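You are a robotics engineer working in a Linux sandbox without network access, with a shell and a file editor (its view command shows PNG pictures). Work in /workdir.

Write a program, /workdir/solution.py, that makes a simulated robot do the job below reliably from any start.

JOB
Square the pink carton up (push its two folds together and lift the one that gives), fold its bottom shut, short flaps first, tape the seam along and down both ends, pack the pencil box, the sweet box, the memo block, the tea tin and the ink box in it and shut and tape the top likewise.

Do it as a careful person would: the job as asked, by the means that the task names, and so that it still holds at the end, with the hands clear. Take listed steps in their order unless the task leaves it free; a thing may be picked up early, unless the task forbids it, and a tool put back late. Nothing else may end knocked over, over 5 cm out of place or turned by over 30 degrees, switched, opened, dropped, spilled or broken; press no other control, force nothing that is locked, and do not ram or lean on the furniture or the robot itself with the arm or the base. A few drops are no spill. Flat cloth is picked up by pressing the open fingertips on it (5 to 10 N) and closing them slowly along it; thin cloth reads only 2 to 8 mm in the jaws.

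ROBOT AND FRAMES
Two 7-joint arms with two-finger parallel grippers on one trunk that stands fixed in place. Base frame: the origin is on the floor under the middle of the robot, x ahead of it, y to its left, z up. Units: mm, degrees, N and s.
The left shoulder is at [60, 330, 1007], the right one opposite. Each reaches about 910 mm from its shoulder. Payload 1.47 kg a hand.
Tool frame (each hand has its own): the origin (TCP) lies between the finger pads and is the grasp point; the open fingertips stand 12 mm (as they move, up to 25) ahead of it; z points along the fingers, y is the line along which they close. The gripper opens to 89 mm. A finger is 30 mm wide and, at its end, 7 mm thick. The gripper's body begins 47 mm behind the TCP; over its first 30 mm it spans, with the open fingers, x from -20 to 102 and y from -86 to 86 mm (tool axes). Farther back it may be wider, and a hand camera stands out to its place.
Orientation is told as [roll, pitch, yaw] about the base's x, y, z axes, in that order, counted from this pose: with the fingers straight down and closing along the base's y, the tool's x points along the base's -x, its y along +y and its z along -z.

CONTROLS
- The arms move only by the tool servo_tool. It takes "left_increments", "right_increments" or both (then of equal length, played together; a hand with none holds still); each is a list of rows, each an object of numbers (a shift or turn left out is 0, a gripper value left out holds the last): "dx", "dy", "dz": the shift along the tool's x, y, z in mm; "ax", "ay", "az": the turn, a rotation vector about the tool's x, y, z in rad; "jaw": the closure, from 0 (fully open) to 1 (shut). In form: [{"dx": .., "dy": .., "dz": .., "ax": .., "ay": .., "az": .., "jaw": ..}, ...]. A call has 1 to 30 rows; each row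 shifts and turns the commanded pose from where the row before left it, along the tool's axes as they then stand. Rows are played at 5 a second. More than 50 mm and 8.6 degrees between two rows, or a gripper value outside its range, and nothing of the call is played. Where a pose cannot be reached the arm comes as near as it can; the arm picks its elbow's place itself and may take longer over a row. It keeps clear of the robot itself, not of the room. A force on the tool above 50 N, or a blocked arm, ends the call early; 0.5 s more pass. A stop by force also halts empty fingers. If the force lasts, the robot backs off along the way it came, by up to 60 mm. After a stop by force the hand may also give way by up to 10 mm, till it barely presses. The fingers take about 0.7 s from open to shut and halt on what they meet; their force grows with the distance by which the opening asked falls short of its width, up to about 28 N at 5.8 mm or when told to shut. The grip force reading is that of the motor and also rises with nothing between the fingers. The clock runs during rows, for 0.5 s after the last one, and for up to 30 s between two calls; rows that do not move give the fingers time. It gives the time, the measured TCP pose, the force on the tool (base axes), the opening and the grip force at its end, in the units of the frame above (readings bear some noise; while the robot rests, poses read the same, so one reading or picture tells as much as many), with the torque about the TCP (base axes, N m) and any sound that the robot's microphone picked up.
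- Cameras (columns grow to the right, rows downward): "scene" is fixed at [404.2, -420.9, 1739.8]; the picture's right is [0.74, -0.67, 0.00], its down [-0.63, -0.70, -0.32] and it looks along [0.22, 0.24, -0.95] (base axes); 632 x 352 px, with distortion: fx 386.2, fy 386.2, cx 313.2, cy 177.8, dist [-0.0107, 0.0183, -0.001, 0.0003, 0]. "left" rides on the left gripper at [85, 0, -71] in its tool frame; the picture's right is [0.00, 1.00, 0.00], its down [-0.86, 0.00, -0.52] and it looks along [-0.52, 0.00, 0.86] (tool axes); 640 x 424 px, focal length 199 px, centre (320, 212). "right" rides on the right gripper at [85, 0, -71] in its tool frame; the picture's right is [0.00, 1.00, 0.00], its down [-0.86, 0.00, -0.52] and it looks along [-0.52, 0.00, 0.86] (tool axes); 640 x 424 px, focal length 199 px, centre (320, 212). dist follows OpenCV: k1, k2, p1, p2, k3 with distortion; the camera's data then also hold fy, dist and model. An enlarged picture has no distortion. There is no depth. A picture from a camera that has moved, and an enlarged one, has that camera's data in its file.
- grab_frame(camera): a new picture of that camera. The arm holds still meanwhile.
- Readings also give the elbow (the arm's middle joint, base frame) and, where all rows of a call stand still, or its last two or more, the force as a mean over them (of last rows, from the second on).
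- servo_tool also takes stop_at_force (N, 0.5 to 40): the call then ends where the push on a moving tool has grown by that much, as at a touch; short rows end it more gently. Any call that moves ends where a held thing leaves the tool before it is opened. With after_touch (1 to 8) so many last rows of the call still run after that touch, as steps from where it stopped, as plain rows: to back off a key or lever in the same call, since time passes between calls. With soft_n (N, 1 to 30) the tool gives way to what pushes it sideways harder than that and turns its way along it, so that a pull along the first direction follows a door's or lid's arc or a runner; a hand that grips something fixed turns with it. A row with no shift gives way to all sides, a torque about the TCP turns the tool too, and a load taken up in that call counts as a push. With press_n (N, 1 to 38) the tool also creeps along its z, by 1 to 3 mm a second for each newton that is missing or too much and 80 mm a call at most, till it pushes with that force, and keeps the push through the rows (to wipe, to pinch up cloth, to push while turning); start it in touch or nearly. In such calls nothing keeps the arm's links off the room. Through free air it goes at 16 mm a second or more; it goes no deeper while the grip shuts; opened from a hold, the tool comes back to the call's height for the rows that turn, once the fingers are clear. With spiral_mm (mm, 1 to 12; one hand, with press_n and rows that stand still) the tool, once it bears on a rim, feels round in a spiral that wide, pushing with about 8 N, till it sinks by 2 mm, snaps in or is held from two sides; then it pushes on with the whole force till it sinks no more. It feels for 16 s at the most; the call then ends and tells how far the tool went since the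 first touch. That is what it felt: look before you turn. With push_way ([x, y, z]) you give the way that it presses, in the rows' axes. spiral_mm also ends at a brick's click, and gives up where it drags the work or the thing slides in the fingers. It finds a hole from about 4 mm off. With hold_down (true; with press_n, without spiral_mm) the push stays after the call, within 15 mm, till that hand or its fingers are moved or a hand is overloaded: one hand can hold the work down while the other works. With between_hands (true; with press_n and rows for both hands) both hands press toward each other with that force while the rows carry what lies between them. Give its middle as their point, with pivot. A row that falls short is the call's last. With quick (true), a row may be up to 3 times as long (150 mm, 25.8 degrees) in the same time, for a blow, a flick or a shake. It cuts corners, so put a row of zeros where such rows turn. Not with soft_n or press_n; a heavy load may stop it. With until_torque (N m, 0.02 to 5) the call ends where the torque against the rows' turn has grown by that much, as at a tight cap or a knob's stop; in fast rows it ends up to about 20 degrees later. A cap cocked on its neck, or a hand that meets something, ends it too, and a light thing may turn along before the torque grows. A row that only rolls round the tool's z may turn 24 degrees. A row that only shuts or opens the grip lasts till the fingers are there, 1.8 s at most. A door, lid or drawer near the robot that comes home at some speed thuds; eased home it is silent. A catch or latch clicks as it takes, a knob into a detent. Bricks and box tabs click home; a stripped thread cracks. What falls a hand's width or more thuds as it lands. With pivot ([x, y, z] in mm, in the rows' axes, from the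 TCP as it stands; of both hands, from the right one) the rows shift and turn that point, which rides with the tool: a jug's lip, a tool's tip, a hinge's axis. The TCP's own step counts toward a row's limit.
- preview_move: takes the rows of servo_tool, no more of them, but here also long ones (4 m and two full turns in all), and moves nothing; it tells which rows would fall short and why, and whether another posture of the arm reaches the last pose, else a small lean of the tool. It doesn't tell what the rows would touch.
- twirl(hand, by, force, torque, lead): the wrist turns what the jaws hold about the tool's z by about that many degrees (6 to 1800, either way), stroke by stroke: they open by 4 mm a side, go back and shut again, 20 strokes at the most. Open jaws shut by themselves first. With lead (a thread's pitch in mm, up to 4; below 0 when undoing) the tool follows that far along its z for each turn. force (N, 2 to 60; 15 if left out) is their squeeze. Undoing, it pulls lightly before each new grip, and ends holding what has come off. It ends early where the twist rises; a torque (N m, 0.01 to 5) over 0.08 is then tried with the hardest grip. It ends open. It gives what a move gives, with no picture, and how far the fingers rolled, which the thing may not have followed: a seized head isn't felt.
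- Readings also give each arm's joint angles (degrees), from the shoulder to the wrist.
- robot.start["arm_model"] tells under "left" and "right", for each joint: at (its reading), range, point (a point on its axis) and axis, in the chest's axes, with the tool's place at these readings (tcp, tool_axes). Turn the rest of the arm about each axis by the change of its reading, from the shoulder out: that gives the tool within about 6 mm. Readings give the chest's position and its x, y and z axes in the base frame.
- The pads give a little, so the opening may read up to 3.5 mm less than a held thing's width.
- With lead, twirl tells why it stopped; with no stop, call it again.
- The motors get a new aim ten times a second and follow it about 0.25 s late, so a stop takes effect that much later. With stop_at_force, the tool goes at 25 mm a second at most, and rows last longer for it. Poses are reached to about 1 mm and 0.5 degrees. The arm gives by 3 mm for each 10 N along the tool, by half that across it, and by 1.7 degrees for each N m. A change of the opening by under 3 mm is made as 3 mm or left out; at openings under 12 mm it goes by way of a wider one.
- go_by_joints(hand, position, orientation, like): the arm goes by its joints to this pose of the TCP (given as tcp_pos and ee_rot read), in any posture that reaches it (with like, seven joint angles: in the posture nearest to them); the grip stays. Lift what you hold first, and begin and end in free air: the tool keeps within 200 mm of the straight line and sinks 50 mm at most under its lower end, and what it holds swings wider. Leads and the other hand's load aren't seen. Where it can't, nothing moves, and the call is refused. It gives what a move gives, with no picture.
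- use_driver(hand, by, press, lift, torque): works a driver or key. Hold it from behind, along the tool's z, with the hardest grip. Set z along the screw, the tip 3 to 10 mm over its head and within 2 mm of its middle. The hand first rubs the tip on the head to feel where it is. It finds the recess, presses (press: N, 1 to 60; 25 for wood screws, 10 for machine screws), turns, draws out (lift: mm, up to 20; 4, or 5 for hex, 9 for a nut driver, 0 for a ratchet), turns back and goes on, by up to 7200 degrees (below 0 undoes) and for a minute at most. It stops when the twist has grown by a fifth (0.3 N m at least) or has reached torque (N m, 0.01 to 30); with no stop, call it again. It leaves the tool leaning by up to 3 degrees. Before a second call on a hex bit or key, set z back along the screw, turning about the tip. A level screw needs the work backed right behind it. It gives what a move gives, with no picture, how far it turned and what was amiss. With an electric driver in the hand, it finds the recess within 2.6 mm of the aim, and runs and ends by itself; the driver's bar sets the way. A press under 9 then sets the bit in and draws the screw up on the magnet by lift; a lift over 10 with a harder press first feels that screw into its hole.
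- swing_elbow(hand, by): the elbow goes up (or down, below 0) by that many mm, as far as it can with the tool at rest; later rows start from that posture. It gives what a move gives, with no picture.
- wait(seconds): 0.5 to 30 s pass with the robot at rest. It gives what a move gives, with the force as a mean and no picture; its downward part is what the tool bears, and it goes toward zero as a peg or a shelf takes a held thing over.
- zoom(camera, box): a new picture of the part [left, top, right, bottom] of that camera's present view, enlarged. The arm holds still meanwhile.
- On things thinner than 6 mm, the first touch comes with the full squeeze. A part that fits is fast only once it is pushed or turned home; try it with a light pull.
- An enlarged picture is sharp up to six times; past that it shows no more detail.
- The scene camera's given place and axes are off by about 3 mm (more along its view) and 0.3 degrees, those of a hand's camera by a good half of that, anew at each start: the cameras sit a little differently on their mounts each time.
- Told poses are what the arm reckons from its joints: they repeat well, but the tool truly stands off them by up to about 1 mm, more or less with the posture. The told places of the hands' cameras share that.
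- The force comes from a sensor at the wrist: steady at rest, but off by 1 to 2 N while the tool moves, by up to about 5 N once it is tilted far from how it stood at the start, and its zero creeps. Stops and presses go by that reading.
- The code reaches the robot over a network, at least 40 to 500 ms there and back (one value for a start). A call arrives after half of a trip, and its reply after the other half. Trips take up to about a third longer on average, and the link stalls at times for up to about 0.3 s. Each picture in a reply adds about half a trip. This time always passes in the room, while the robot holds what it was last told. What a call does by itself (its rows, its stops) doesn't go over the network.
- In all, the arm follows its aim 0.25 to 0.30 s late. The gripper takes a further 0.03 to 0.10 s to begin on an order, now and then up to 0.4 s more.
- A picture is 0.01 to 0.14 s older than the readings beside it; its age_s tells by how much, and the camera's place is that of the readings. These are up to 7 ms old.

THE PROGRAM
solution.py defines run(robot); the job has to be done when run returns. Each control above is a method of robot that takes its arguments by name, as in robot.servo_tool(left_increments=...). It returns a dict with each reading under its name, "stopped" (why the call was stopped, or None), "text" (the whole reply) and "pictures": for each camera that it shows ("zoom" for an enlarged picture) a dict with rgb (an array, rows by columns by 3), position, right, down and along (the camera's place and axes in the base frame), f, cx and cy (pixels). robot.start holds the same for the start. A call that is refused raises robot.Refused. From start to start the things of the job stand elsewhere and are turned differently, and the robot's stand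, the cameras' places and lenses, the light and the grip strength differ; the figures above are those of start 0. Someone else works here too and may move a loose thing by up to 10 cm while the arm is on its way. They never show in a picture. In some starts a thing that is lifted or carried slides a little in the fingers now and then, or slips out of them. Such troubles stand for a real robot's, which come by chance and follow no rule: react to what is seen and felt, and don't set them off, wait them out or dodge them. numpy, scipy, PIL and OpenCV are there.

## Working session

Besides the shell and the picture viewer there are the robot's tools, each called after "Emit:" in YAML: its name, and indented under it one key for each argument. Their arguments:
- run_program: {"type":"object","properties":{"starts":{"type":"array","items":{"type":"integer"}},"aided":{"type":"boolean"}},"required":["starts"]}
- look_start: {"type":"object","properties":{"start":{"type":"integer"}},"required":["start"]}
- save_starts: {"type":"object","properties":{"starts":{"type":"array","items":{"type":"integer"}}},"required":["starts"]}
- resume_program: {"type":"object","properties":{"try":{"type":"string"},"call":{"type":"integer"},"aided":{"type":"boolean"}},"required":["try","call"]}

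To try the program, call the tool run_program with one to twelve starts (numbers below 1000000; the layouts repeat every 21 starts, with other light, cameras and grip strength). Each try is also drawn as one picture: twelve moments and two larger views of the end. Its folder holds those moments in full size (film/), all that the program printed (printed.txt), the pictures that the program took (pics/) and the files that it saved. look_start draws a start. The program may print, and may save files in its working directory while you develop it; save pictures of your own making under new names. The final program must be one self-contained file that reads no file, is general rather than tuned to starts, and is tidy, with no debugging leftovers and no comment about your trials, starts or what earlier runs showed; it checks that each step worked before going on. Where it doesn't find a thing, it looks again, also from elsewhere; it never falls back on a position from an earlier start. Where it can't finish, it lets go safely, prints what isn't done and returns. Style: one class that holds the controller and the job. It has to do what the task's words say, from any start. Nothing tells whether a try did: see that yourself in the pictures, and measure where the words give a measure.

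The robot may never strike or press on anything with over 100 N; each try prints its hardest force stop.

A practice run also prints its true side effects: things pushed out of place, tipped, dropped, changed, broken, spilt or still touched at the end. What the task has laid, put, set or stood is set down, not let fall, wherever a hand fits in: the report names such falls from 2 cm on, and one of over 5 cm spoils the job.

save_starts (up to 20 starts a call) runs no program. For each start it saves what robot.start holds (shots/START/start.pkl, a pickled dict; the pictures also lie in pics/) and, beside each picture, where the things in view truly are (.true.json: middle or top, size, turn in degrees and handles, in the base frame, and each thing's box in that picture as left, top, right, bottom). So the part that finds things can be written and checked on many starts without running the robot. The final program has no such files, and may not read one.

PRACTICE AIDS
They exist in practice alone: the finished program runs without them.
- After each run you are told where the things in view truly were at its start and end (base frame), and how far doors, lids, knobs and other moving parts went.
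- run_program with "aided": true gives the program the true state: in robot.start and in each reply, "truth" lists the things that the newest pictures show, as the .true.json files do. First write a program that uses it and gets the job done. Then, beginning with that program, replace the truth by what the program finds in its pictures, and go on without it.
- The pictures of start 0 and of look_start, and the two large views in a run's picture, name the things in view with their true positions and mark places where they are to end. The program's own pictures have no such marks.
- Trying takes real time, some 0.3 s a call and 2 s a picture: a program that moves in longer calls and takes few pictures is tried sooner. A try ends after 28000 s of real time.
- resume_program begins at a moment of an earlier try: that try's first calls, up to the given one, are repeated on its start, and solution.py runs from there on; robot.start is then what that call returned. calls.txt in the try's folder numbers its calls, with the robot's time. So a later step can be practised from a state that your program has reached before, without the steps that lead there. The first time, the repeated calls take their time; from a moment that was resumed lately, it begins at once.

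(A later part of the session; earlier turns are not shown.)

Emit:
run_program:
  starts: [1035,1036,1037,1038,1039,1040,1041,1042,1043,1044,1045,1046]

```text
start 1035: the program ran to its end; ended at 1338 s after 634 calls; force stops 0; side effects: none; picture: runs/085_start1035/film.png
truly, at the start (base frame, mm): pencil box middle [896.0, -129.0, 751.0], turned 66.0 degrees; pink carton inside top [633.0, -214.0, 818.0], turned -106.0 degrees; sweet box middle [794.0, 136.0, 753.0], turned -129.0 degrees; memo block middle [743.0, 25.0, 755.0], turned -80.0 degrees; tea tin middle [648.0, -30.0, 759.0], turned -122.0 degrees; ink box middle [650.0, 150.0, 760.0], turned 82.0 degrees; pink carton back bottom flap middle [551.0, -346.0, 751.0], turned to 0.0 degrees (shut 90.0, open 0.0); pink carton back wall middle [636.0, -370.0, 751.0], turned to 178.0 degrees (shut 90.0, open 0.0); pink carton front bottom flap middle [591.0, -202.0, 742.0], turned to 0.0 degrees (shut 90.0, open 0.0); pink carton left bottom flap middle [603.0, -174.0, 748.0], turned to 0.0 degrees (shut 90.0, open 0.0); pink carton left wall middle [684.0, -197.0, 748.0], turned to 2.0 degrees (shut 90.0, open 0.0); pink carton back top flap middle [722.0, -394.0, 751.0], turned to 0.0 degrees (shut 90.0, open 0.0); pink carton front top flap middle [762.0, -249.0, 742.0], turned to 0.0 degrees (shut 90.0, open 0.0); pink carton left top flap middle [766.0, -219.0, 748.0], turned to 0.0 degrees (shut 90.0, open 0.0); tea strainer middle [700.0, 833.0, 765.0], turned -90.0 degrees
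truly, at the end (base frame, mm): pink carton middle [606.0, -133.0, 792.0], turned 163.0 degrees; pencil box middle [610.0, -102.0, 758.0], turned -15.0 degrees; sweet box middle [560.0, -11.0, 760.0], turned 74.0 degrees; memo block middle [707.0, -45.0, 762.0], turned -106.0 degrees; tea tin middle [637.0, -23.0, 762.0], turned -136.0 degrees; ink box middle [611.0, -99.0, 789.0], turned -19.0 degrees
truly, parts that move: pink carton back bottom flap turns from 90 (shut) to 0 (open) degrees: 0 at the start, 0 to 90.3 on the way, 90 at the end; pink carton back wall turns from 90 (shut) to 0 (open) degrees: 178 at the start, 45 to 178 on the way, 88.4 at the end; pink carton front bottom flap turns from 90 (shut) to 0 (open) degrees: 0 at the start, 0 to 90.4 on the way, 90 at the end; pink carton left bottom flap turns from 90 (shut) to 0 (open) degrees: 0 at the start, 0 to 149.4 on the way, 89.7 at the end; pink carton left wall turns from 90 (shut) to 0 (open) degrees: 2 at the start, 2 to 135 on the way, 91.6 at the end; pink carton back top flap turns from 90 (shut) to 0 (open) degrees: 0 at the start, -75.4 to 90.3 on the way, 90.3 at the end; pink carton front top flap turns from 90 (shut) to 0 (open) degrees: 0 at the start, -76.4 to 90.3 on the way, 90.2 at the end; pink carton left top flap turns from 90 (shut) to 0 (open) degrees: 0 at the start, 0 to 143.5 on the way, 90 at the end
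Attempt 1 to pack the sweet box failed: the fingers met something

start 1036: the program ran to its end; ended at 1301 s after 562 calls; force stops 0; side effects: none; picture: runs/085_start1036/film.png
truly, at the start (base frame, mm): pencil box middle [769.0, 140.0, 751.0], turned -76.0 degrees; pink carton inside top [622.0, -149.0, 818.0], turned -88.0 degrees; sweet box middle [584.0, 42.0, 753.0], turned 152.0 degrees; memo block middle [712.0, 270.0, 755.0], turned -30.0 degrees; tea tin middle [596.0, 161.0, 759.0], turned -148.0 degrees; ink box middle [684.0, 148.0, 760.0], turned -116.0 degrees; pink carton back bottom flap middle [582.0, -301.0, 751.0], turned to 0.0 degrees (shut 90.0, open 0.0); pink carton back wall middle [671.0, -298.0, 751.0], turned to 178.0 degrees (shut 90.0, open 0.0); pink carton front bottom flap middle [578.0, -151.0, 742.0], turned to 0.0 degrees (shut 90.0, open 0.0); pink carton left bottom flap middle [581.0, -120.0, 748.0], turned to 0.0 degrees (shut 90.0, open 0.0); pink carton back top flap middle [760.0, -295.0, 751.0], turned to 0.0 degrees (shut 90.0, open 0.0); pink carton left wall middle [666.0, -118.0, 748.0], turned to 2.0 degrees (shut 90.0, open 0.0); blue tape gun middle [668.0, -523.0, 769.0], turned 2.0 degrees; pink carton front top flap middle [755.0, -145.0, 742.0], turned to 0.0 degrees (shut 90.0, open 0.0); pink carton left top flap middle [751.0, -115.0, 748.0], turned to 0.0 degrees (shut 90.0, open 0.0)
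truly, at the end (base frame, mm): pink carton middle [608.0, -125.0, 792.0], turned 165.0 degrees; pencil box middle [610.0, -90.0, 758.0], turned -16.0 degrees; pink carton inside top [628.0, -51.0, 748.0], turned 165.0 degrees; sweet box middle [562.0, -9.0, 760.0], turned 83.0 degrees; memo block middle [710.0, -34.0, 762.0], turned -105.0 degrees; tea tin middle [636.0, -16.0, 762.0], turned -152.0 degrees; ink box middle [616.0, -93.0, 789.0], turned 164.0 degrees; blue tape gun middle [672.0, -519.0, 769.0], turned 1.0 degrees
truly, parts that move: pink carton back bottom flap turns from 90 (shut) to 0 (open) degrees: 0 at the start, 0 to 90.3 on the way, 90 at the end; pink carton back wall turns from 90 (shut) to 0 (open) degrees: 178 at the start, 45 to 178 on the way, 89.4 at the end; pink carton front bottom flap turns from 90 (shut) to 0 (open) degrees: 0 at the start, 0 to 90.4 on the way, 90 at the end; pink carton left bottom flap turns from 90 (shut) to 0 (open) degrees: 0 at the start, 0 to 158.5 on the way, 89.7 at the end; pink carton back top flap turns from 90 (shut) to 0 (open) degrees: 0 at the start, -75.5 to 90.3 on the way, 90.3 at the end; pink carton left wall turns from 90 (shut) to 0 (open) degrees: 2 at the start, 2 to 135 on the way, 90.6 at the end; pink carton front top flap turns from 90 (shut) to 0 (open) degrees: 0 at the start, -75.5 to 90.3 on the way, 90.2 at the end; pink carton left top flap turns from 90 (shut) to 0 (open) degrees: 0 at the start, 0 to 143.5 on the way, 90 at the end

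start 1037: the program ran to its end; ended at 1404 s after 594 calls; force stops 0; side effects: none; picture: runs/085_start1037/film.png
truly, at the start (base frame, mm): pink carton middle [629.0, -256.0, 742.0], turned -63.0 degrees; pencil box middle [807.0, 88.0, 751.0], turned 47.0 degrees; pink carton inside top [589.0, -276.0, 818.0], turned -63.0 degrees; sweet box middle [626.0, 5.0, 753.0], turned -142.0 degrees; memo block middle [532.0, -21.0, 755.0], turned -100.0 degrees; tea tin middle [729.0, -36.0, 759.0], turned -106.0 degrees; ink box middle [641.0, 149.0, 760.0], turned 107.0 degrees; pink carton left bottom flap middle [539.0, -268.0, 748.0], turned to 0.0 degrees (shut 90.0, open 0.0); pink carton front bottom flap middle [549.0, -296.0, 742.0], turned to 0.0 degrees (shut 90.0, open 0.0); pink carton back bottom flap middle [617.0, -430.0, 751.0], turned to 0.0 degrees (shut 90.0, open 0.0); pink carton left wall middle [615.0, -229.0, 748.0], turned to 2.0 degrees (shut 90.0, open 0.0); pink carton back wall middle [696.0, -390.0, 751.0], turned to 178.0 degrees (shut 90.0, open 0.0); pink carton left top flap middle [691.0, -191.0, 748.0], turned to 0.0 degrees (shut 90.0, open 0.0); pink carton front top flap middle [708.0, -216.0, 742.0], turned to 0.0 degrees (shut 90.0, open 0.0); pink carton back top flap middle [776.0, -350.0, 751.0], turned to 0.0 degrees (shut 90.0, open 0.0); blue tape gun middle [677.0, -607.0, 769.0], turned 8.0 degrees
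truly, at the end (base frame, mm): pink carton middle [609.0, -127.0, 792.0], turned 164.0 degrees; pencil box middle [612.0, -95.0, 758.0], turned -10.0 degrees; pink carton inside top [630.0, -54.0, 748.0], turned 164.0 degrees; sweet box middle [567.0, -9.0, 760.0], turned 85.0 degrees; memo block middle [713.0, -38.0, 762.0], turned -106.0 degrees; tea tin middle [640.0, -18.0, 762.0], turned -105.0 degrees; ink box middle [617.0, -95.0, 789.0], turned 73.0 degrees
truly, parts that move: pink carton left bottom flap turns from 90 (shut) to 0 (open) degrees: 0 at the start, 0 to 149.2 on the way, 89.7 at the end; pink carton front bottom flap turns from 90 (shut) to 0 (open) degrees: 0 at the start, 0 to 90.4 on the way, 90 at the end; pink carton back bottom flap turns from 90 (shut) to 0 (open) degrees: 0 at the start, 0 to 90.4 on the way, 90 at the end; pink carton left wall turns from 90 (shut) to 0 (open) degrees: 2 at the start, 2 to 135 on the way, 91.2 at the end; pink carton back wall turns from 90 (shut) to 0 (open) degrees: 178 at the start, 45 to 178 on the way, 88.8 at the end; pink carton left top flap turns from 90 (shut) to 0 (open) degrees: 0 at the start, 0 to 143.5 on the way, 90 at the end; pink carton front top flap turns from 90 (shut) to 0 (open) degrees: 0 at the start, -77.3 to 90.3 on the way, 90.2 at the end; pink carton back top flap turns from 90 (shut) to 0 (open) degrees: 0 at the start, -75.4 to 90.3 on the way, 90.3 at the end

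start 1038: the program ran to its end; ended at 1356 s after 579 calls; force stops 0; side effects: none; picture: runs/085_start1038/film.png
truly, at the start (base frame, mm): pink carton middle [627.0, -196.0, 742.0], turned -75.0 degrees; pencil box middle [848.0, 58.0, 751.0], turned -33.0 degrees; pink carton inside top [584.0, -207.0, 818.0], turned -75.0 degrees; sweet box middle [638.0, 163.0, 753.0], turned -138.0 degrees; memo block middle [808.0, -51.0, 755.0], turned -20.0 degrees; tea tin middle [554.0, 32.0, 759.0], turned -11.0 degrees; ink box middle [630.0, 25.0, 760.0], turned -75.0 degrees; pink carton back bottom flap middle [580.0, -364.0, 751.0], turned to 0.0 degrees (shut 90.0, open 0.0); pink carton front bottom flap middle [542.0, -219.0, 742.0], turned to 0.0 degrees (shut 90.0, open 0.0); pink carton left bottom flap middle [537.0, -189.0, 748.0], turned to 0.0 degrees (shut 90.0, open 0.0); pink carton back wall middle [666.0, -341.0, 751.0], turned to 178.0 degrees (shut 90.0, open 0.0); pink carton left wall middle [620.0, -167.0, 748.0], turned to 2.0 degrees (shut 90.0, open 0.0); pink carton back top flap middle [752.0, -318.0, 751.0], turned to 0.0 degrees (shut 90.0, open 0.0); pink carton front top flap middle [713.0, -173.0, 742.0], turned to 0.0 degrees (shut 90.0, open 0.0); pink carton left top flap middle [702.0, -145.0, 748.0], turned to 0.0 degrees (shut 90.0, open 0.0); blue tape gun middle [734.0, -549.0, 769.0], turned 5.0 degrees
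truly, at the end (base frame, mm): pink carton middle [610.0, -123.0, 792.0], turned 165.0 degrees; pencil box middle [614.0, -86.0, 758.0], turned -10.0 degrees; pink carton inside top [631.0, -49.0, 748.0], turned 165.0 degrees; sweet box middle [564.0, 0.0, 760.0], turned 77.0 degrees; memo block middle [713.0, -31.0, 762.0], turned -14.0 degrees; tea tin middle [639.0, -13.0, 762.0], turned -46.0 degrees; ink box middle [617.0, -89.0, 789.0], turned 165.0 degrees
truly, parts that move: pink carton back bottom flap turns from 90 (shut) to 0 (open) degrees: 0 at the start, 0 to 90.5 on the way, 90 at the end; pink carton front bottom flap turns from 90 (shut) to 0 (open) degrees: 0 at the start, 0 to 90.6 on the way, 90 at the end; pink carton left bottom flap turns from 90 (shut) to 0 (open) degrees: 0 at the start, 0 to 140.6 on the way, 89.7 at the end; pink carton back wall turns from 90 (shut) to 0 (open) degrees: 178 at the start, 45 to 178 on the way, 90 at the end; pink carton left wall turns from 90 (shut) to 0 (open) degrees: 2 at the start, 2 to 135 on the way, 90 at the end; pink carton back top flap turns from 90 (shut) to 0 (open) degrees: 0 at the start, -74.3 to 90.3 on the way, 90.3 at the end; pink carton front top flap turns from 90 (shut) to 0 (open) degrees: 0 at the start, -72.7 to 90.3 on the way, 90.2 at the end; pink carton left top flap turns from 90 (shut) to 0 (open) degrees: 0 at the start, 0 to 143.4 on the way, 90 at the end

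start 1039: the program ran to its end; ended at 1222 s after 593 calls; force stops 0; side effects: none; picture: runs/085_start1039/film.png
truly, at the start (base frame, mm): pink carton middle [639.0, -139.0, 742.0], turned -71.0 degrees; pencil box middle [593.0, 47.0, 751.0], turned -17.0 degrees; pink carton inside top [597.0, -153.0, 818.0], turned -71.0 degrees; sweet box middle [875.0, 203.0, 753.0], turned -69.0 degrees; memo block middle [630.0, 274.0, 755.0], turned 1.0 degrees; tea tin middle [746.0, 57.0, 759.0], turned -67.0 degrees; ink box middle [731.0, 189.0, 760.0], turned -140.0 degrees; pink carton left bottom flap middle [549.0, -137.0, 748.0], turned to 0.0 degrees (shut 90.0, open 0.0); pink carton front bottom flap middle [555.0, -167.0, 742.0], turned to 0.0 degrees (shut 90.0, open 0.0); pink carton back bottom flap middle [603.0, -309.0, 751.0], turned to 0.0 degrees (shut 90.0, open 0.0); pink carton left wall middle [630.0, -110.0, 748.0], turned to 2.0 degrees (shut 90.0, open 0.0); pink carton back wall middle [687.0, -281.0, 751.0], turned to 178.0 degrees (shut 90.0, open 0.0); pink carton left top flap middle [710.0, -83.0, 748.0], turned to 0.0 degrees (shut 90.0, open 0.0); pink carton front top flap middle [723.0, -110.0, 742.0], turned to 0.0 degrees (shut 90.0, open 0.0)
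truly, at the end (base frame, mm): pink carton middle [607.0, -124.0, 792.0], turned 164.0 degrees; pencil box middle [614.0, -90.0, 758.0], turned -10.0 degrees; pink carton inside top [629.0, -51.0, 748.0], turned 164.0 degrees; sweet box middle [564.0, -4.0, 760.0], turned -100.0 degrees; memo block middle [710.0, -36.0, 762.0], turned -106.0 degrees; tea tin middle [638.0, -16.0, 762.0], turned 30.0 degrees; ink box middle [614.0, -93.0, 789.0], turned 162.0 degrees
truly, parts that move: pink carton left bottom flap turns from 90 (shut) to 0 (open) degrees: 0 at the start, 0 to 153.1 on the way, 89.7 at the end; pink carton front bottom flap turns from 90 (shut) to 0 (open) degrees: 0 at the start, 0 to 90.4 on the way, 90 at the end; pink carton back bottom flap turns from 90 (shut) to 0 (open) degrees: 0 at the start, 0 to 90.4 on the way, 90 at the end; pink carton left wall turns from 90 (shut) to 0 (open) degrees: 2 at the start, 2 to 135 on the way, 91.4 at the end; pink carton back wall turns from 90 (shut) to 0 (open) degrees: 178 at the start, 45 to 178 on the way, 88.6 at the end; pink carton left top flap turns from 90 (shut) to 0 (open) degrees: 0 at the start, 0 to 143.4 on the way, 90 at the end; pink carton front top flap turns from 90 (shut) to 0 (open) degrees: 0 at the start, -75.8 to 90.3 on the way, 90.3 at the end; pink carton back top flap turns from 90 (shut) to 0 (open) degrees: 0 at the start, -76.7 to 90.3 on the way, 90.3 at the end
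Attempt 1 to move the goods aside failed: the pencil box was missed

start 1040: the program ran to its end; ended at 1301 s after 608 calls; force stops 0; side effects: none; picture: runs/085_start1040/film.png
truly, at the start (base frame, mm): pencil box middle [854.0, -19.0, 751.0], turned -82.0 degrees; pink carton inside top [648.0, -242.0, 818.0], turned -117.0 degrees; sweet box middle [598.0, 160.0, 753.0], turned -159.0 degrees; memo block middle [813.0, 95.0, 755.0], turned -98.0 degrees; tea tin middle [563.0, 14.0, 759.0], turned -83.0 degrees; ink box middle [678.0, 15.0, 760.0], turned -139.0 degrees; pink carton back bottom flap middle [540.0, -355.0, 751.0], turned to 0.0 degrees (shut 90.0, open 0.0); pink carton back wall middle [619.0, -395.0, 751.0], turned to 178.0 degrees (shut 90.0, open 0.0); pink carton right bottom flap middle [530.0, -384.0, 744.0], turned to -0.0 degrees (shut 90.0, open 0.0); pink carton front bottom flap middle [608.0, -221.0, 742.0], turned to 0.0 degrees (shut 90.0, open 0.0); pink carton left bottom flap middle [625.0, -196.0, 748.0], turned to 0.0 degrees (shut 90.0, open 0.0); pink carton left wall middle [701.0, -235.0, 748.0], turned to 2.0 degrees (shut 90.0, open 0.0); pink carton back top flap middle [699.0, -436.0, 751.0], turned to 0.0 degrees (shut 90.0, open 0.0); pink carton front top flap middle [767.0, -302.0, 742.0], turned to 0.0 degrees (shut 90.0, open 0.0); pink carton left top flap middle [777.0, -273.0, 748.0], turned to 0.0 degrees (shut 90.0, open 0.0)
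truly, at the end (base frame, mm): pink carton middle [608.0, -124.0, 792.0], turned 165.0 degrees; pencil box middle [610.0, -92.0, 758.0], turned -9.0 degrees; pink carton inside top [628.0, -50.0, 748.0], turned 165.0 degrees; sweet box middle [563.0, -3.0, 760.0], turned 78.0 degrees; memo block middle [711.0, -33.0, 762.0], turned -105.0 degrees; tea tin middle [636.0, -14.0, 762.0], turned -108.0 degrees; ink box middle [615.0, -91.0, 789.0], turned 164.0 degrees
truly, parts that move: pink carton back bottom flap turns from 90 (shut) to 0 (open) degrees: 0 at the start, 0 to 90.4 on the way, 90 at the end; pink carton back wall turns from 90 (shut) to 0 (open) degrees: 178 at the start, 45 to 178 on the way, 89.3 at the end; pink carton right bottom flap turns from 90 (shut) to 0 (open) degrees: -0 at the start, -0 to 151.3 on the way, 89.7 at the end; pink carton front bottom flap turns from 90 (shut) to 0 (open) degrees: 0 at the start, 0 to 90.4 on the way, 90 at the end; pink carton left bottom flap turns from 90 (shut) to 0 (open) degrees: 0 at the start, 0 to 152.6 on the way, 89.7 at the end; pink carton left wall turns from 90 (shut) to 0 (open) degrees: 2 at the start, 2 to 135 on the way, 90.7 at the end; pink carton back top flap turns from 90 (shut) to 0 (open) degrees: 0 at the start, -72.5 to 90.3 on the way, 90.3 at the end; pink carton front top flap turns from 90 (shut) to 0 (open) degrees: 0 at the start, -74.9 to 90.3 on the way, 90.2 at the end
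Attempt 1 to move the goods aside failed: the memo block was missed

start 1041: the program ran to its end; ended at 1275 s after 587 calls; force stops 0; side effects: none; picture: runs/085_start1041/film.png
truly, at the start (base frame, mm): pink carton middle [631.0, -117.0, 742.0], turned -85.0 degrees; pencil box middle [862.0, -8.0, 751.0], turned 156.0 degrees; pink carton inside top [587.0, -120.0, 818.0], turned -85.0 degrees; sweet box middle [764.0, 194.0, 753.0], turned 32.0 degrees; memo block middle [673.0, 91.0, 755.0], turned -102.0 degrees; tea tin middle [565.0, 73.0, 759.0], turned 63.0 degrees; ink box middle [530.0, 203.0, 760.0], turned -95.0 degrees; pink carton back wall middle [644.0, -266.0, 751.0], turned to 178.0 degrees (shut 90.0, open 0.0); pink carton back bottom flap middle [556.0, -274.0, 751.0], turned to 0.0 degrees (shut 90.0, open 0.0); pink carton back top flap middle [733.0, -258.0, 751.0], turned to 0.0 degrees (shut 90.0, open 0.0); blue tape gun middle [677.0, -471.0, 769.0], turned 23.0 degrees; pink carton front bottom flap middle [543.0, -124.0, 742.0], turned to 0.0 degrees (shut 90.0, open 0.0); pink carton left wall middle [629.0, -87.0, 748.0], turned to 2.0 degrees (shut 90.0, open 0.0); pink carton left bottom flap middle [544.0, -94.0, 748.0], turned to 0.0 degrees (shut 90.0, open 0.0); pink carton front top flap middle [720.0, -109.0, 742.0], turned to 0.0 degrees (shut 90.0, open 0.0); pink carton left top flap middle [713.0, -79.0, 748.0], turned to 0.0 degrees (shut 90.0, open 0.0)
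truly, at the end (base frame, mm): pink carton middle [612.0, -123.0, 792.0], turned 164.0 degrees; pencil box middle [618.0, -88.0, 758.0], turned 171.0 degrees; pink carton inside top [633.0, -49.0, 748.0], turned 164.0 degrees; sweet box middle [568.0, 3.0, 760.0], turned -104.0 degrees; memo block middle [715.0, -29.0, 762.0], turned 165.0 degrees; tea tin middle [643.0, -12.0, 762.0], turned 65.0 degrees; ink box middle [620.0, -89.0, 789.0], turned 163.0 degrees; blue tape gun middle [682.0, -468.0, 769.0], turned 22.0 degrees
truly, parts that move: pink carton back wall turns from 90 (shut) to 0 (open) degrees: 178 at the start, 45 to 178 on the way, 88.9 at the end; pink carton back bottom flap turns from 90 (shut) to 0 (open) degrees: 0 at the start, 0 to 90.4 on the way, 90 at the end; pink carton back top flap turns from 90 (shut) to 0 (open) degrees: 0 at the start, -71.9 to 90.3 on the way, 90.3 at the end; pink carton front bottom flap turns from 90 (shut) to 0 (open) degrees: 0 at the start, 0 to 90.4 on the way, 90 at the end; pink carton left wall turns from 90 (shut) to 0 (open) degrees: 2 at the start, 2 to 135 on the way, 91.1 at the end; pink carton left bottom flap turns from 90 (shut) to 0 (open) degrees: 0 at the start, 0 to 153.4 on the way, 89.7 at the end; pink carton front top flap turns from 90 (shut) to 0 (open) degrees: 0 at the start, -74.1 to 90.3 on the way, 90.2 at the end; pink carton left top flap turns from 90 (shut) to 0 (open) degrees: 0 at the start, 0 to 143.5 on the way, 90 at the end

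start 1042: the program ran to its end; ended at 1244 s after 591 calls; force stops 0; side effects: none; picture: runs/085_start1042/film.png
truly, at the start (base frame, mm): pink carton middle [614.0, -99.0, 742.0], turned -92.0 degrees; pencil box middle [816.0, 11.0, 751.0], turned 86.0 degrees; pink carton inside top [570.0, -98.0, 818.0], turned -92.0 degrees; sweet box middle [600.0, 65.0, 753.0], turned 147.0 degrees; memo block middle [704.0, 58.0, 755.0], turned -66.0 degrees; tea tin middle [613.0, 305.0, 759.0], turned -143.0 degrees; ink box middle [559.0, 164.0, 760.0], turned -171.0 degrees; pink carton back bottom flap middle [521.0, -246.0, 751.0], turned to 0.0 degrees (shut 90.0, open 0.0); pink carton left bottom flap middle [531.0, -67.0, 748.0], turned to 0.0 degrees (shut 90.0, open 0.0); pink carton front bottom flap middle [526.0, -96.0, 742.0], turned to 0.0 degrees (shut 90.0, open 0.0); pink carton back wall middle [610.0, -249.0, 751.0], turned to 178.0 degrees (shut 90.0, open 0.0); pink carton left wall middle [615.0, -69.0, 748.0], turned to 2.0 degrees (shut 90.0, open 0.0); pink carton left top flap middle [700.0, -72.0, 748.0], turned to 0.0 degrees (shut 90.0, open 0.0); pink carton back top flap middle [698.0, -252.0, 751.0], turned to 0.0 degrees (shut 90.0, open 0.0)
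truly, at the end (base frame, mm): pink carton middle [608.0, -124.0, 792.0], turned 164.0 degrees; pencil box middle [614.0, -90.0, 758.0], turned 172.0 degrees; pink carton inside top [629.0, -50.0, 748.0], turned 164.0 degrees; sweet box middle [565.0, 0.0, 760.0], turned 75.0 degrees; memo block middle [712.0, -33.0, 762.0], turned -15.0 degrees; tea tin middle [638.0, -14.0, 762.0], turned 166.0 degrees; ink box middle [616.0, -92.0, 789.0], turned 73.0 degrees
truly, parts that move: pink carton back bottom flap turns from 90 (shut) to 0 (open) degrees: 0 at the start, 0 to 90.4 on the way, 90 at the end; pink carton left bottom flap turns from 90 (shut) to 0 (open) degrees: 0 at the start, 0 to 145.9 on the way, 89.7 at the end; pink carton front bottom flap turns from 90 (shut) to 0 (open) degrees: 0 at the start, 0 to 90.5 on the way, 90 at the end; pink carton back wall turns from 90 (shut) to 0 (open) degrees: 178 at the start, 45 to 178 on the way, 89 at the end; pink carton left wall turns from 90 (shut) to 0 (open) degrees: 2 at the start, 2 to 135 on the way, 91 at the end; pink carton left top flap turns from 90 (shut) to 0 (open) degrees: 0 at the start, 0 to 143.4 on the way, 90 at the end; pink carton back top flap turns from 90 (shut) to 0 (open) degrees: 0 at the start, -76.5 to 90.3 on the way, 90.3 at the end; pink carton front top flap turns from 90 (shut) to 0 (open) degrees: 0 at the start, -75.7 to 90.3 on the way, 90.2 at the end
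Attempt 1 to square the carton up failed: it found no way there; nothing moved

start 1043: the program ran to its end; ended at 1333 s after 610 calls; force stops 0; side effects: none; picture: runs/085_start1043/film.png
truly, at the start (base frame, mm): pink carton middle [637.0, -93.0, 742.0], turned -87.0 degrees; pencil box middle [839.0, 114.0, 751.0], turned 39.0 degrees; pink carton inside top [592.0, -96.0, 818.0], turned -87.0 degrees; sweet box middle [580.0, 213.0, 753.0], turned -30.0 degrees; memo block middle [729.0, 139.0, 755.0], turned 4.0 degrees; tea tin middle [520.0, 51.0, 759.0], turned 3.0 degrees; ink box middle [841.0, -39.0, 760.0], turned 172.0 degrees; pink carton back bottom flap middle [557.0, -248.0, 751.0], turned to 0.0 degrees (shut 90.0, open 0.0); pink carton front bottom flap middle [548.0, -98.0, 742.0], turned to 0.0 degrees (shut 90.0, open 0.0); pink carton left bottom flap middle [550.0, -68.0, 748.0], turned to 0.0 degrees (shut 90.0, open 0.0); pink carton back wall middle [646.0, -243.0, 751.0], turned to 178.0 degrees (shut 90.0, open 0.0); pink carton left wall middle [635.0, -63.0, 748.0], turned to 2.0 degrees (shut 90.0, open 0.0); pink carton left top flap middle [720.0, -58.0, 748.0], turned to 0.0 degrees (shut 90.0, open 0.0); pink carton front top flap middle [726.0, -88.0, 742.0], turned to 0.0 degrees (shut 90.0, open 0.0); pink carton back top flap middle [734.0, -238.0, 751.0], turned to 0.0 degrees (shut 90.0, open 0.0)
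truly, at the end (base frame, mm): pink carton middle [610.0, -121.0, 792.0], turned 164.0 degrees; pencil box middle [615.0, -84.0, 758.0], turned -15.0 degrees; pink carton inside top [631.0, -47.0, 748.0], turned 164.0 degrees; sweet box middle [568.0, 2.0, 760.0], turned -103.0 degrees; memo block middle [714.0, -30.0, 762.0], turned -16.0 degrees; tea tin middle [639.0, -10.0, 762.0], turned -60.0 degrees; ink box middle [618.0, -87.0, 789.0], turned 164.0 degrees
truly, parts that move: pink carton back bottom flap turns from 90 (shut) to 0 (open) degrees: 0 at the start, 0 to 90.3 on the way, 90 at the end; pink carton front bottom flap turns from 90 (shut) to 0 (open) degrees: 0 at the start, 0 to 90.3 on the way, 90 at the end; pink carton left bottom flap turns from 90 (shut) to 0 (open) degrees: 0 at the start, 0 to 153.8 on the way, 89.7 at the end; pink carton back wall turns from 90 (shut) to 0 (open) degrees: 178 at the start, 45 to 178 on the way, 89.1 at the end; pink carton left wall turns from 90 (shut) to 0 (open) degrees: 2 at the start, 2 to 135 on the way, 90.9 at the end; pink carton left top flap turns from 90 (shut) to 0 (open) degrees: 0 at the start, 0 to 143.5 on the way, 90 at the end; pink carton front top flap turns from 90 (shut) to 0 (open) degrees: 0 at the start, -73.7 to 90.3 on the way, 90.2 at the end; pink carton back top flap turns from 90 (shut) to 0 (open) degrees: 0 at the start, -76.7 to 90.3 on the way, 90.3 at the end
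Attempt 1 to move the goods aside failed: a held thing slipped out

start 1044: the program ran to its end; ended at 1494 s after 607 calls; force stops 0; side effects: none; picture: runs/085_start1044/film.png
truly, at the start (base frame, mm): pink carton middle [564.0, -296.0, 742.0], turned -82.0 degrees; pencil box middle [815.0, -149.0, 751.0], turned 115.0 degrees; pink carton inside top [520.0, -302.0, 818.0], turned -82.0 degrees; sweet box middle [716.0, -104.0, 753.0], turned -70.0 degrees; memo block middle [861.0, 7.0, 755.0], turned 94.0 degrees; tea tin middle [581.0, -112.0, 759.0], turned 163.0 degrees; ink box middle [724.0, 21.0, 760.0], turned 44.0 degrees; pink carton back bottom flap middle [498.0, -457.0, 751.0], turned to 0.0 degrees (shut 90.0, open 0.0); pink carton back wall middle [586.0, -444.0, 751.0], turned to 178.0 degrees (shut 90.0, open 0.0); pink carton front bottom flap middle [476.0, -309.0, 742.0], turned to 0.0 degrees (shut 90.0, open 0.0); pink carton left bottom flap middle [476.0, -278.0, 748.0], turned to 0.0 degrees (shut 90.0, open 0.0); pink carton left wall middle [560.0, -266.0, 748.0], turned to 2.0 degrees (shut 90.0, open 0.0); pink carton back top flap middle [674.0, -432.0, 751.0], turned to 0.0 degrees (shut 90.0, open 0.0); pink carton front top flap middle [652.0, -283.0, 742.0], turned to 0.0 degrees (shut 90.0, open 0.0); pink carton left top flap middle [644.0, -254.0, 748.0], turned to 0.0 degrees (shut 90.0, open 0.0); blue tape gun middle [695.0, -671.0, 769.0], turned 11.0 degrees
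truly, at the end (base frame, mm): pink carton middle [607.0, -126.0, 792.0], turned 165.0 degrees; pencil box middle [608.0, -95.0, 758.0], turned 167.0 degrees; pink carton inside top [627.0, -51.0, 748.0], turned 165.0 degrees; sweet box middle [561.0, -14.0, 760.0], turned -90.0 degrees; memo block middle [709.0, -34.0, 762.0], turned -14.0 degrees; tea tin middle [633.0, -15.0, 762.0], turned 177.0 degrees; ink box middle [616.0, -91.0, 789.0], turned -15.0 degrees
truly, parts that move: pink carton back bottom flap turns from 90 (shut) to 0 (open) degrees: 0 at the start, 0 to 90.3 on the way, 90 at the end; pink carton back wall turns from 90 (shut) to 0 (open) degrees: 178 at the start, 45 to 178 on the way, 89.4 at the end; pink carton front bottom flap turns from 90 (shut) to 0 (open) degrees: 0 at the start, 0 to 90.4 on the way, 90 at the end; pink carton left bottom flap turns from 90 (shut) to 0 (open) degrees: 0 at the start, 0 to 168.3 on the way, 89.7 at the end; pink carton left wall turns from 90 (shut) to 0 (open) degrees: 2 at the start, 2 to 135 on the way, 90.6 at the end; pink carton back top flap turns from 90 (shut) to 0 (open) degrees: 0 at the start, -75.1 to 90.3 on the way, 90.3 at the end; pink carton front top flap turns from 90 (shut) to 0 (open) degrees: 0 at the start, -77 to 90.3 on the way, 90.2 at the end; pink carton left top flap turns from 90 (shut) to 0 (open) degrees: 0 at the start, 0 to 143.5 on the way, 90 at the end

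start 1045: the program ran to its end; ended at 1411 s after 611 calls; force stops 0; side effects: none; picture: runs/085_start1045/film.png
truly, at the start (base frame, mm): pink carton middle [655.0, -215.0, 742.0], turned -98.0 degrees; pencil box middle [525.0, 28.0, 751.0], turned -69.0 degrees; pink carton inside top [611.0, -209.0, 818.0], turned -98.0 degrees; sweet box middle [615.0, 192.0, 753.0], turned -103.0 degrees; memo block middle [864.0, 60.0, 755.0], turned -154.0 degrees; tea tin middle [844.0, 156.0, 759.0], turned -157.0 degrees; ink box middle [762.0, 31.0, 760.0], turned -179.0 degrees; pink carton front bottom flap middle [567.0, -203.0, 742.0], turned to 0.0 degrees (shut 90.0, open 0.0); pink carton left bottom flap middle [575.0, -174.0, 748.0], turned to 0.0 degrees (shut 90.0, open 0.0); pink carton back bottom flap middle [547.0, -352.0, 751.0], turned to 0.0 degrees (shut 90.0, open 0.0); pink carton left wall middle [659.0, -185.0, 748.0], turned to 2.0 degrees (shut 90.0, open 0.0); pink carton back wall middle [635.0, -364.0, 751.0], turned to 178.0 degrees (shut 90.0, open 0.0); pink carton left top flap middle [744.0, -197.0, 748.0], turned to 0.0 degrees (shut 90.0, open 0.0); pink carton front top flap middle [743.0, -227.0, 742.0], turned to 0.0 degrees (shut 90.0, open 0.0); pink carton back top flap middle [723.0, -376.0, 751.0], turned to 0.0 degrees (shut 90.0, open 0.0)
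truly, at the end (base frame, mm): pink carton middle [602.0, -125.0, 792.0], turned 163.0 degrees; pencil box middle [611.0, -90.0, 758.0], turned -14.0 degrees; pink carton inside top [624.0, -51.0, 748.0], turned 163.0 degrees; sweet box middle [564.0, 3.0, 760.0], turned 75.0 degrees; memo block middle [707.0, -38.0, 762.0], turned -106.0 degrees; tea tin middle [635.0, -17.0, 762.0], turned 161.0 degrees; ink box middle [611.0, -93.0, 789.0], turned 161.0 degrees
truly, parts that move: pink carton front bottom flap turns from 90 (shut) to 0 (open) degrees: 0 at the start, 0 to 90.4 on the way, 90 at the end; pink carton left bottom flap turns from 90 (shut) to 0 (open) degrees: 0 at the start, 0 to 157.9 on the way, 89.7 at the end; pink carton back bottom flap turns from 90 (shut) to 0 (open) degrees: 0 at the start, 0 to 90.4 on the way, 90 at the end; pink carton left wall turns from 90 (shut) to 0 (open) degrees: 2 at the start, 2 to 135 on the way, 91.7 at the end; pink carton back wall turns from 90 (shut) to 0 (open) degrees: 178 at the start, 45 to 178 on the way, 88.3 at the end; pink carton left top flap turns from 90 (shut) to 0 (open) degrees: 0 at the start, 0 to 143.5 on the way, 90 at the end; pink carton front top flap turns from 90 (shut) to 0 (open) degrees: 0 at the start, -76.1 to 90.3 on the way, 90.2 at the end; pink carton back top flap turns from 90 (shut) to 0 (open) degrees: 0 at the start, -76.7 to 90.3 on the way, 90.3 at the end
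Attempt 1 to pack the memo block failed: the fingers met something

start 1046: the program ran to its end; ended at 1246 s after 584 calls; force stops 0; side effects: none; picture: runs/085_start1046/film.png
truly, at the start (base frame, mm): pink carton middle [654.0, -162.0, 742.0], turned -93.0 degrees; pencil box middle [747.0, 117.0, 751.0], turned -172.0 degrees; pink carton inside top [610.0, -160.0, 818.0], turned -93.0 degrees; sweet box middle [617.0, 95.0, 753.0], turned 87.0 degrees; memo block middle [735.0, 35.0, 755.0], turned 48.0 degrees; tea tin middle [539.0, -7.0, 759.0], turned 4.0 degrees; ink box middle [650.0, 185.0, 760.0], turned 94.0 degrees; pink carton back bottom flap middle [558.0, -307.0, 751.0], turned to 0.0 degrees (shut 90.0, open 0.0); pink carton back wall middle [647.0, -311.0, 751.0], turned to 178.0 degrees (shut 90.0, open 0.0); pink carton front bottom flap middle [566.0, -157.0, 742.0], turned to 0.0 degrees (shut 90.0, open 0.0); pink carton left bottom flap middle [571.0, -128.0, 748.0], turned to 0.0 degrees (shut 90.0, open 0.0); pink carton left wall middle [656.0, -132.0, 748.0], turned to 2.0 degrees (shut 90.0, open 0.0); pink carton back top flap middle [736.0, -316.0, 751.0], turned to 0.0 degrees (shut 90.0, open 0.0); pink carton front top flap middle [743.0, -166.0, 742.0], turned to 0.0 degrees (shut 90.0, open 0.0); pink carton left top flap middle [741.0, -136.0, 748.0], turned to 0.0 degrees (shut 90.0, open 0.0); blue tape gun middle [743.0, -509.0, 769.0], turned -19.0 degrees
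truly, at the end (base frame, mm): pink carton middle [607.0, -124.0, 792.0], turned 164.0 degrees; pencil box middle [612.0, -95.0, 758.0], turned 167.0 degrees; pink carton inside top [628.0, -50.0, 748.0], turned 164.0 degrees; sweet box middle [564.0, -7.0, 760.0], turned -98.0 degrees; memo block middle [711.0, -35.0, 762.0], turned 74.0 degrees; tea tin middle [637.0, -15.0, 762.0], turned -68.0 degrees; ink box middle [616.0, -93.0, 789.0], turned -17.0 degrees
truly, parts that move: pink carton back bottom flap turns from 90 (shut) to 0 (open) degrees: 0 at the start, 0 to 90.4 on the way, 90 at the end; pink carton back wall turns from 90 (shut) to 0 (open) degrees: 178 at the start, 45 to 178 on the way, 88.8 at the end; pink carton front bottom flap turns from 90 (shut) to 0 (open) degrees: 0 at the start, 0 to 90.3 on the way, 90 at the end; pink carton left bottom flap turns from 90 (shut) to 0 (open) degrees: 0 at the start, 0 to 153.3 on the way, 89.7 at the end; pink carton left wall turns from 90 (shut) to 0 (open) degrees: 2 at the start, 2 to 135 on the way, 91.2 at the end; pink carton back top flap turns from 90 (shut) to 0 (open) degrees: 0 at the start, -73.5 to 90.3 on the way, 90.3 at the end; pink carton front top flap turns from 90 (shut) to 0 (open) degrees: 0 at the start, -71.1 to 90.3 on the way, 90.2 at the end; pink carton left top flap turns from 90 (shut) to 0 (open) degrees: 0 at the start, 0 to 143.5 on the way, 90 at the end
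```

```bash
cd /workdir && cat dev/fin.py && python3 dev/fin.py 085; for d in runs/085_start*; do echo "$d: $(cat $d/printed.txt | tr '\n' '|')"; done
```

```text
# fin.py RUN [first count]: per start, the close views of the bottom tape, the packed goods and the top tape
import sys,glob,json,cv2,numpy as np
rows=[]; ds=sorted(glob.glob(f'/workdir/runs/{sys.argv[1]}_start*'))
if len(sys.argv)>2: ds=ds[int(sys.argv[2]):][:int(sys.argv[3])]
for d in ds:
    if 'Not done' in open(d+'/printed.txt').read(): continue
    fs=sorted(glob.glob(d+'/pics/*_zoom.json'),key=lambda f:int(f.split('/')[-1].split('_')[0])); J=[json.load(open(f)) for f in fs]
    near=J[-1]; k=[i for i,j in enumerate(J) if np.dot(j['along'],near['along'])>.99 and abs(j['position'][2]-near['position'][2]-73.5)<6 and np.linalg.norm(np.subtract(j['position'],near['position'])[:2])<60]
    pick=([k[-1]-2,k[-1]-1,k[-1]] if k else [0,0,0])+[-3,-2,-1]; ims=[]
    for i in pick:
        im=cv2.imread(fs[i][:-5]+'.png'); h,w=im.shape[:2]; s=min(230/w,150/h); im=cv2.resize(im,None,fx=s,fy=s,interpolation=cv2.INTER_AREA)
        ims.append(cv2.copyMakeBorder(im,0,152-im.shape[0],0,232-im.shape[1],0))
    im=cv2.imread(sorted(glob.glob(d+'/film/*.png'))[-1]); ims.append(cv2.resize(im,(273,152),interpolation=cv2.INTER_AREA))
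    r=np.hstack(ims); cv2.putText(r,d.split('start')[1],(3,14),0,.5,(0,0,0),3); cv2.putText(r,d.split('start')[1],(3,14),0,.5,(0,255,255),1); rows.append(r)
cv2.imwrite('/workdir/m.png',np.vstack(rows))
runs/085_start1035: Attempt 1 to pack the sweet box failed: the fingers met something|
runs/085_start1036: 
runs/085_start1037: 
runs/085_start1038: 
runs/085_start1039: Attempt 1 to move the goods aside failed: the pencil box was missed|
runs/085_start1040: Attempt 1 to move the goods aside failed: the memo block was missed|
runs/085_start1041: 
runs/085_start1042: Attempt 1 to square the carton up failed: it found no way there; nothing moved|
runs/085_start1043: Attempt 1 to move the goods aside failed: a held thing slipped out|
runs/085_start1044: 
runs/085_start1045: Attempt 1 to pack the memo block failed: the fingers met something|
runs/085_start1046: 
```

View /workdir/m.png

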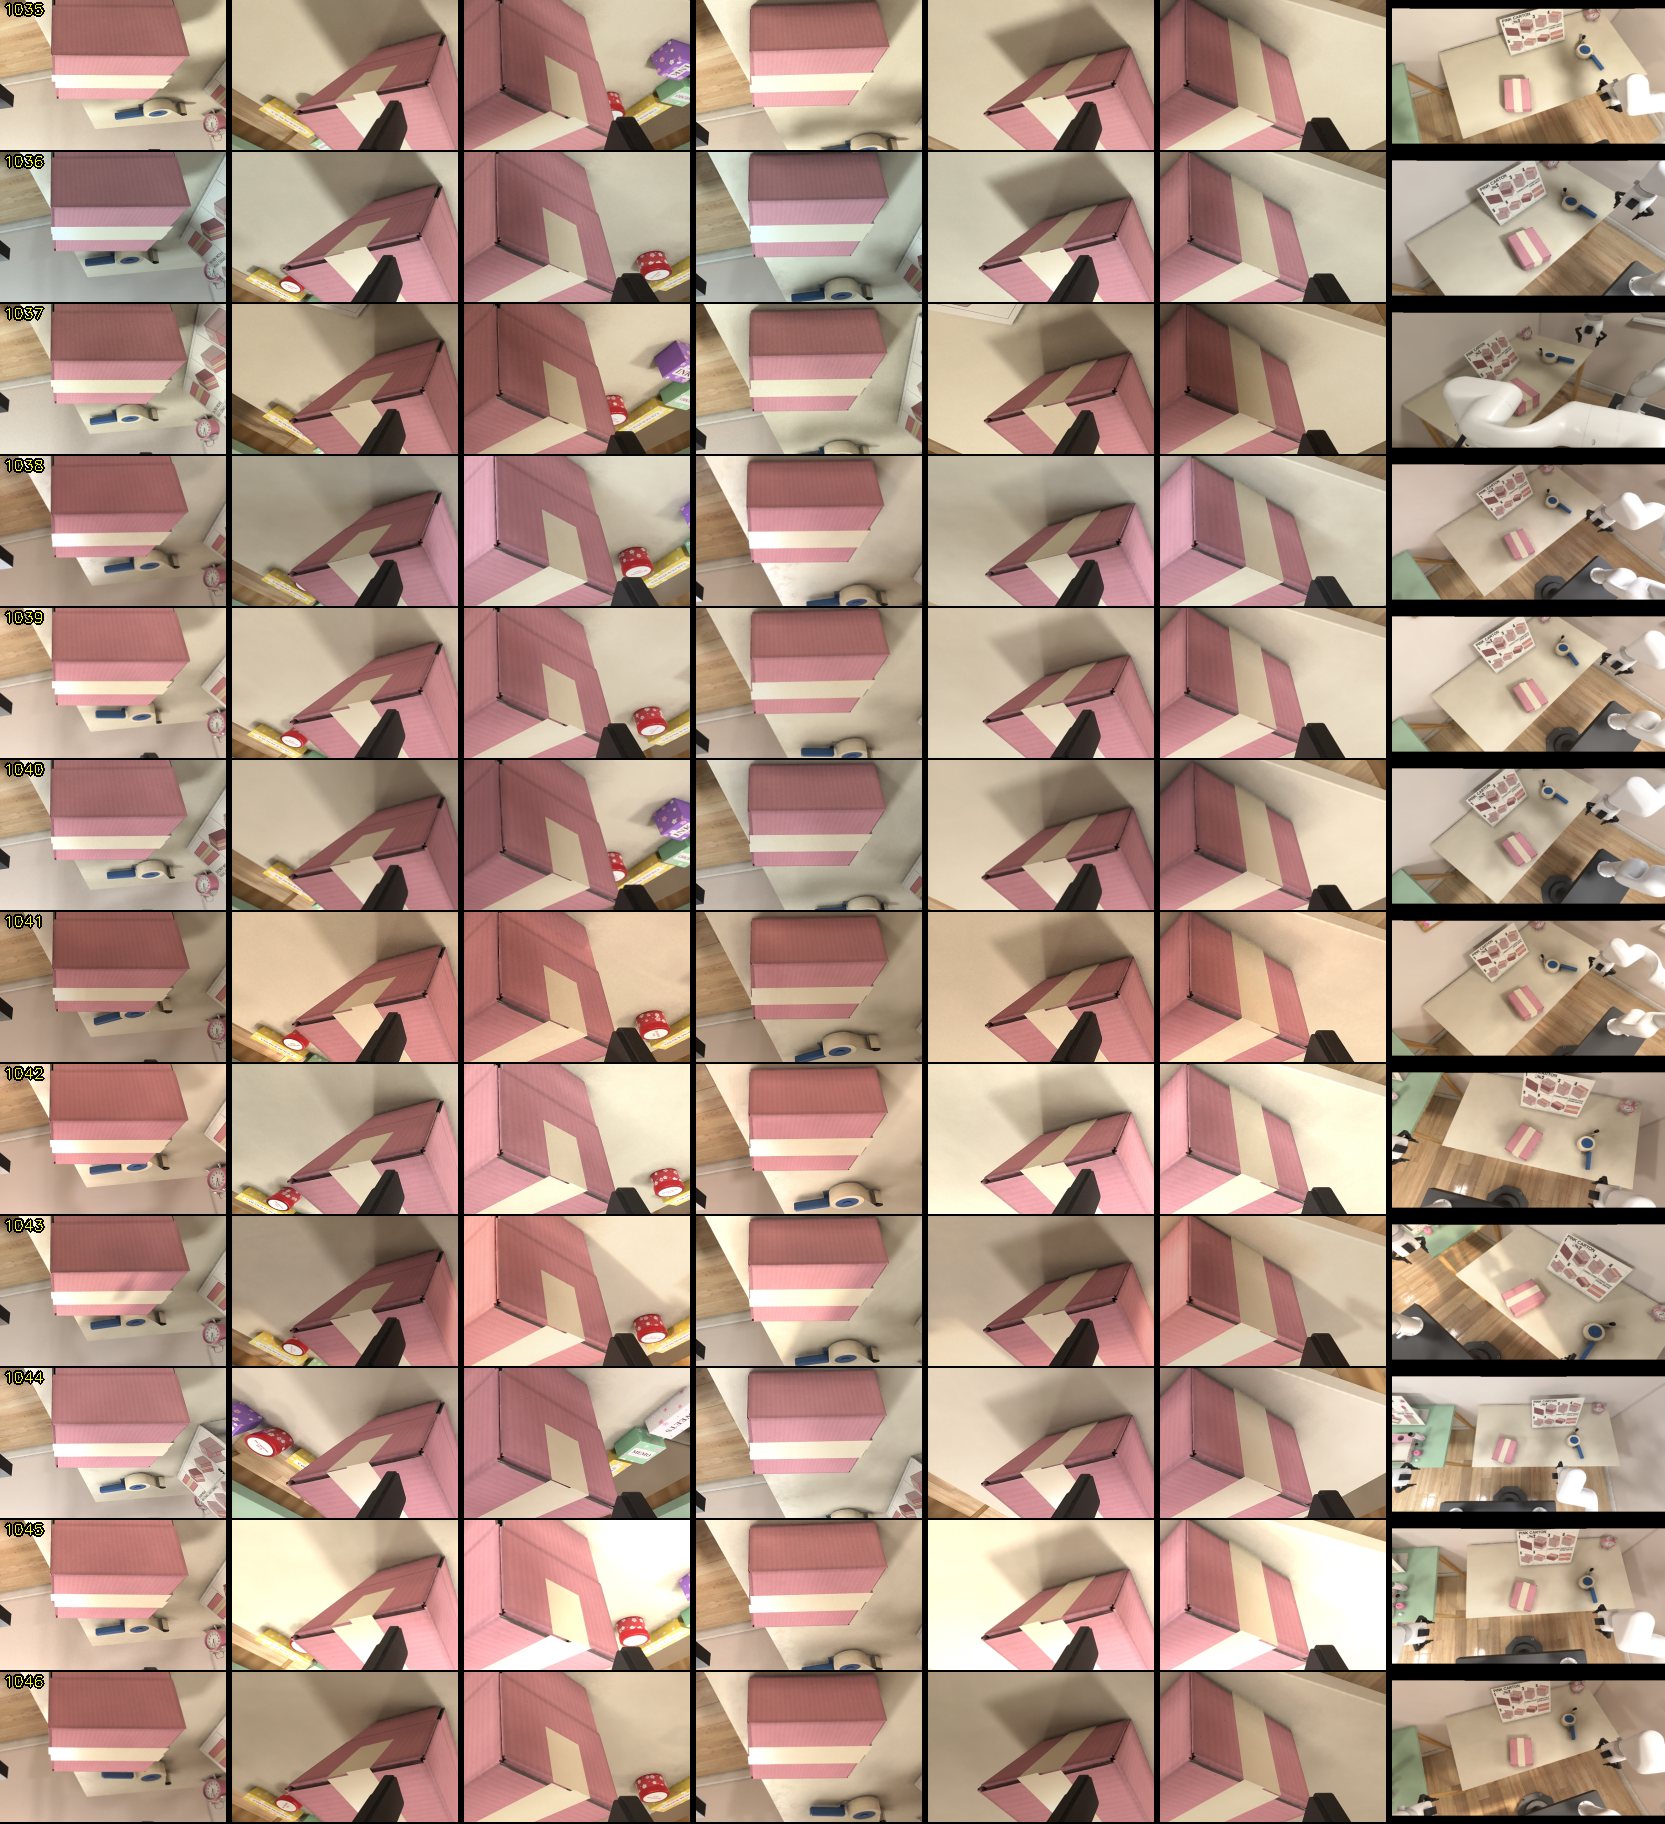

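```bash
cd /workdir && ls runs/085_start1043; head -5 runs/085_start1043/calls.txt | cut -c1-250; for s in 1035 1039 1040 1042 1043 1045; do echo == $s; grep -n -i -E "thud|left the|refus|held thing" runs/085_start$s/calls.txt | cut -c1-260 | head -8; done; grep -l -i thud runs/085_*/calls.txt
```

```text
calls.txt
film
film.png
pics
printed.txt
solution.py
1 0.8 s servo_tool
2 6.2 s go_by_joints
3 11.4 s go_by_joints
4 11.6 s zoom
5 16.4 s servo_tool
== 1035
== 1039
== 1040
== 1042
== 1043
== 1045
```

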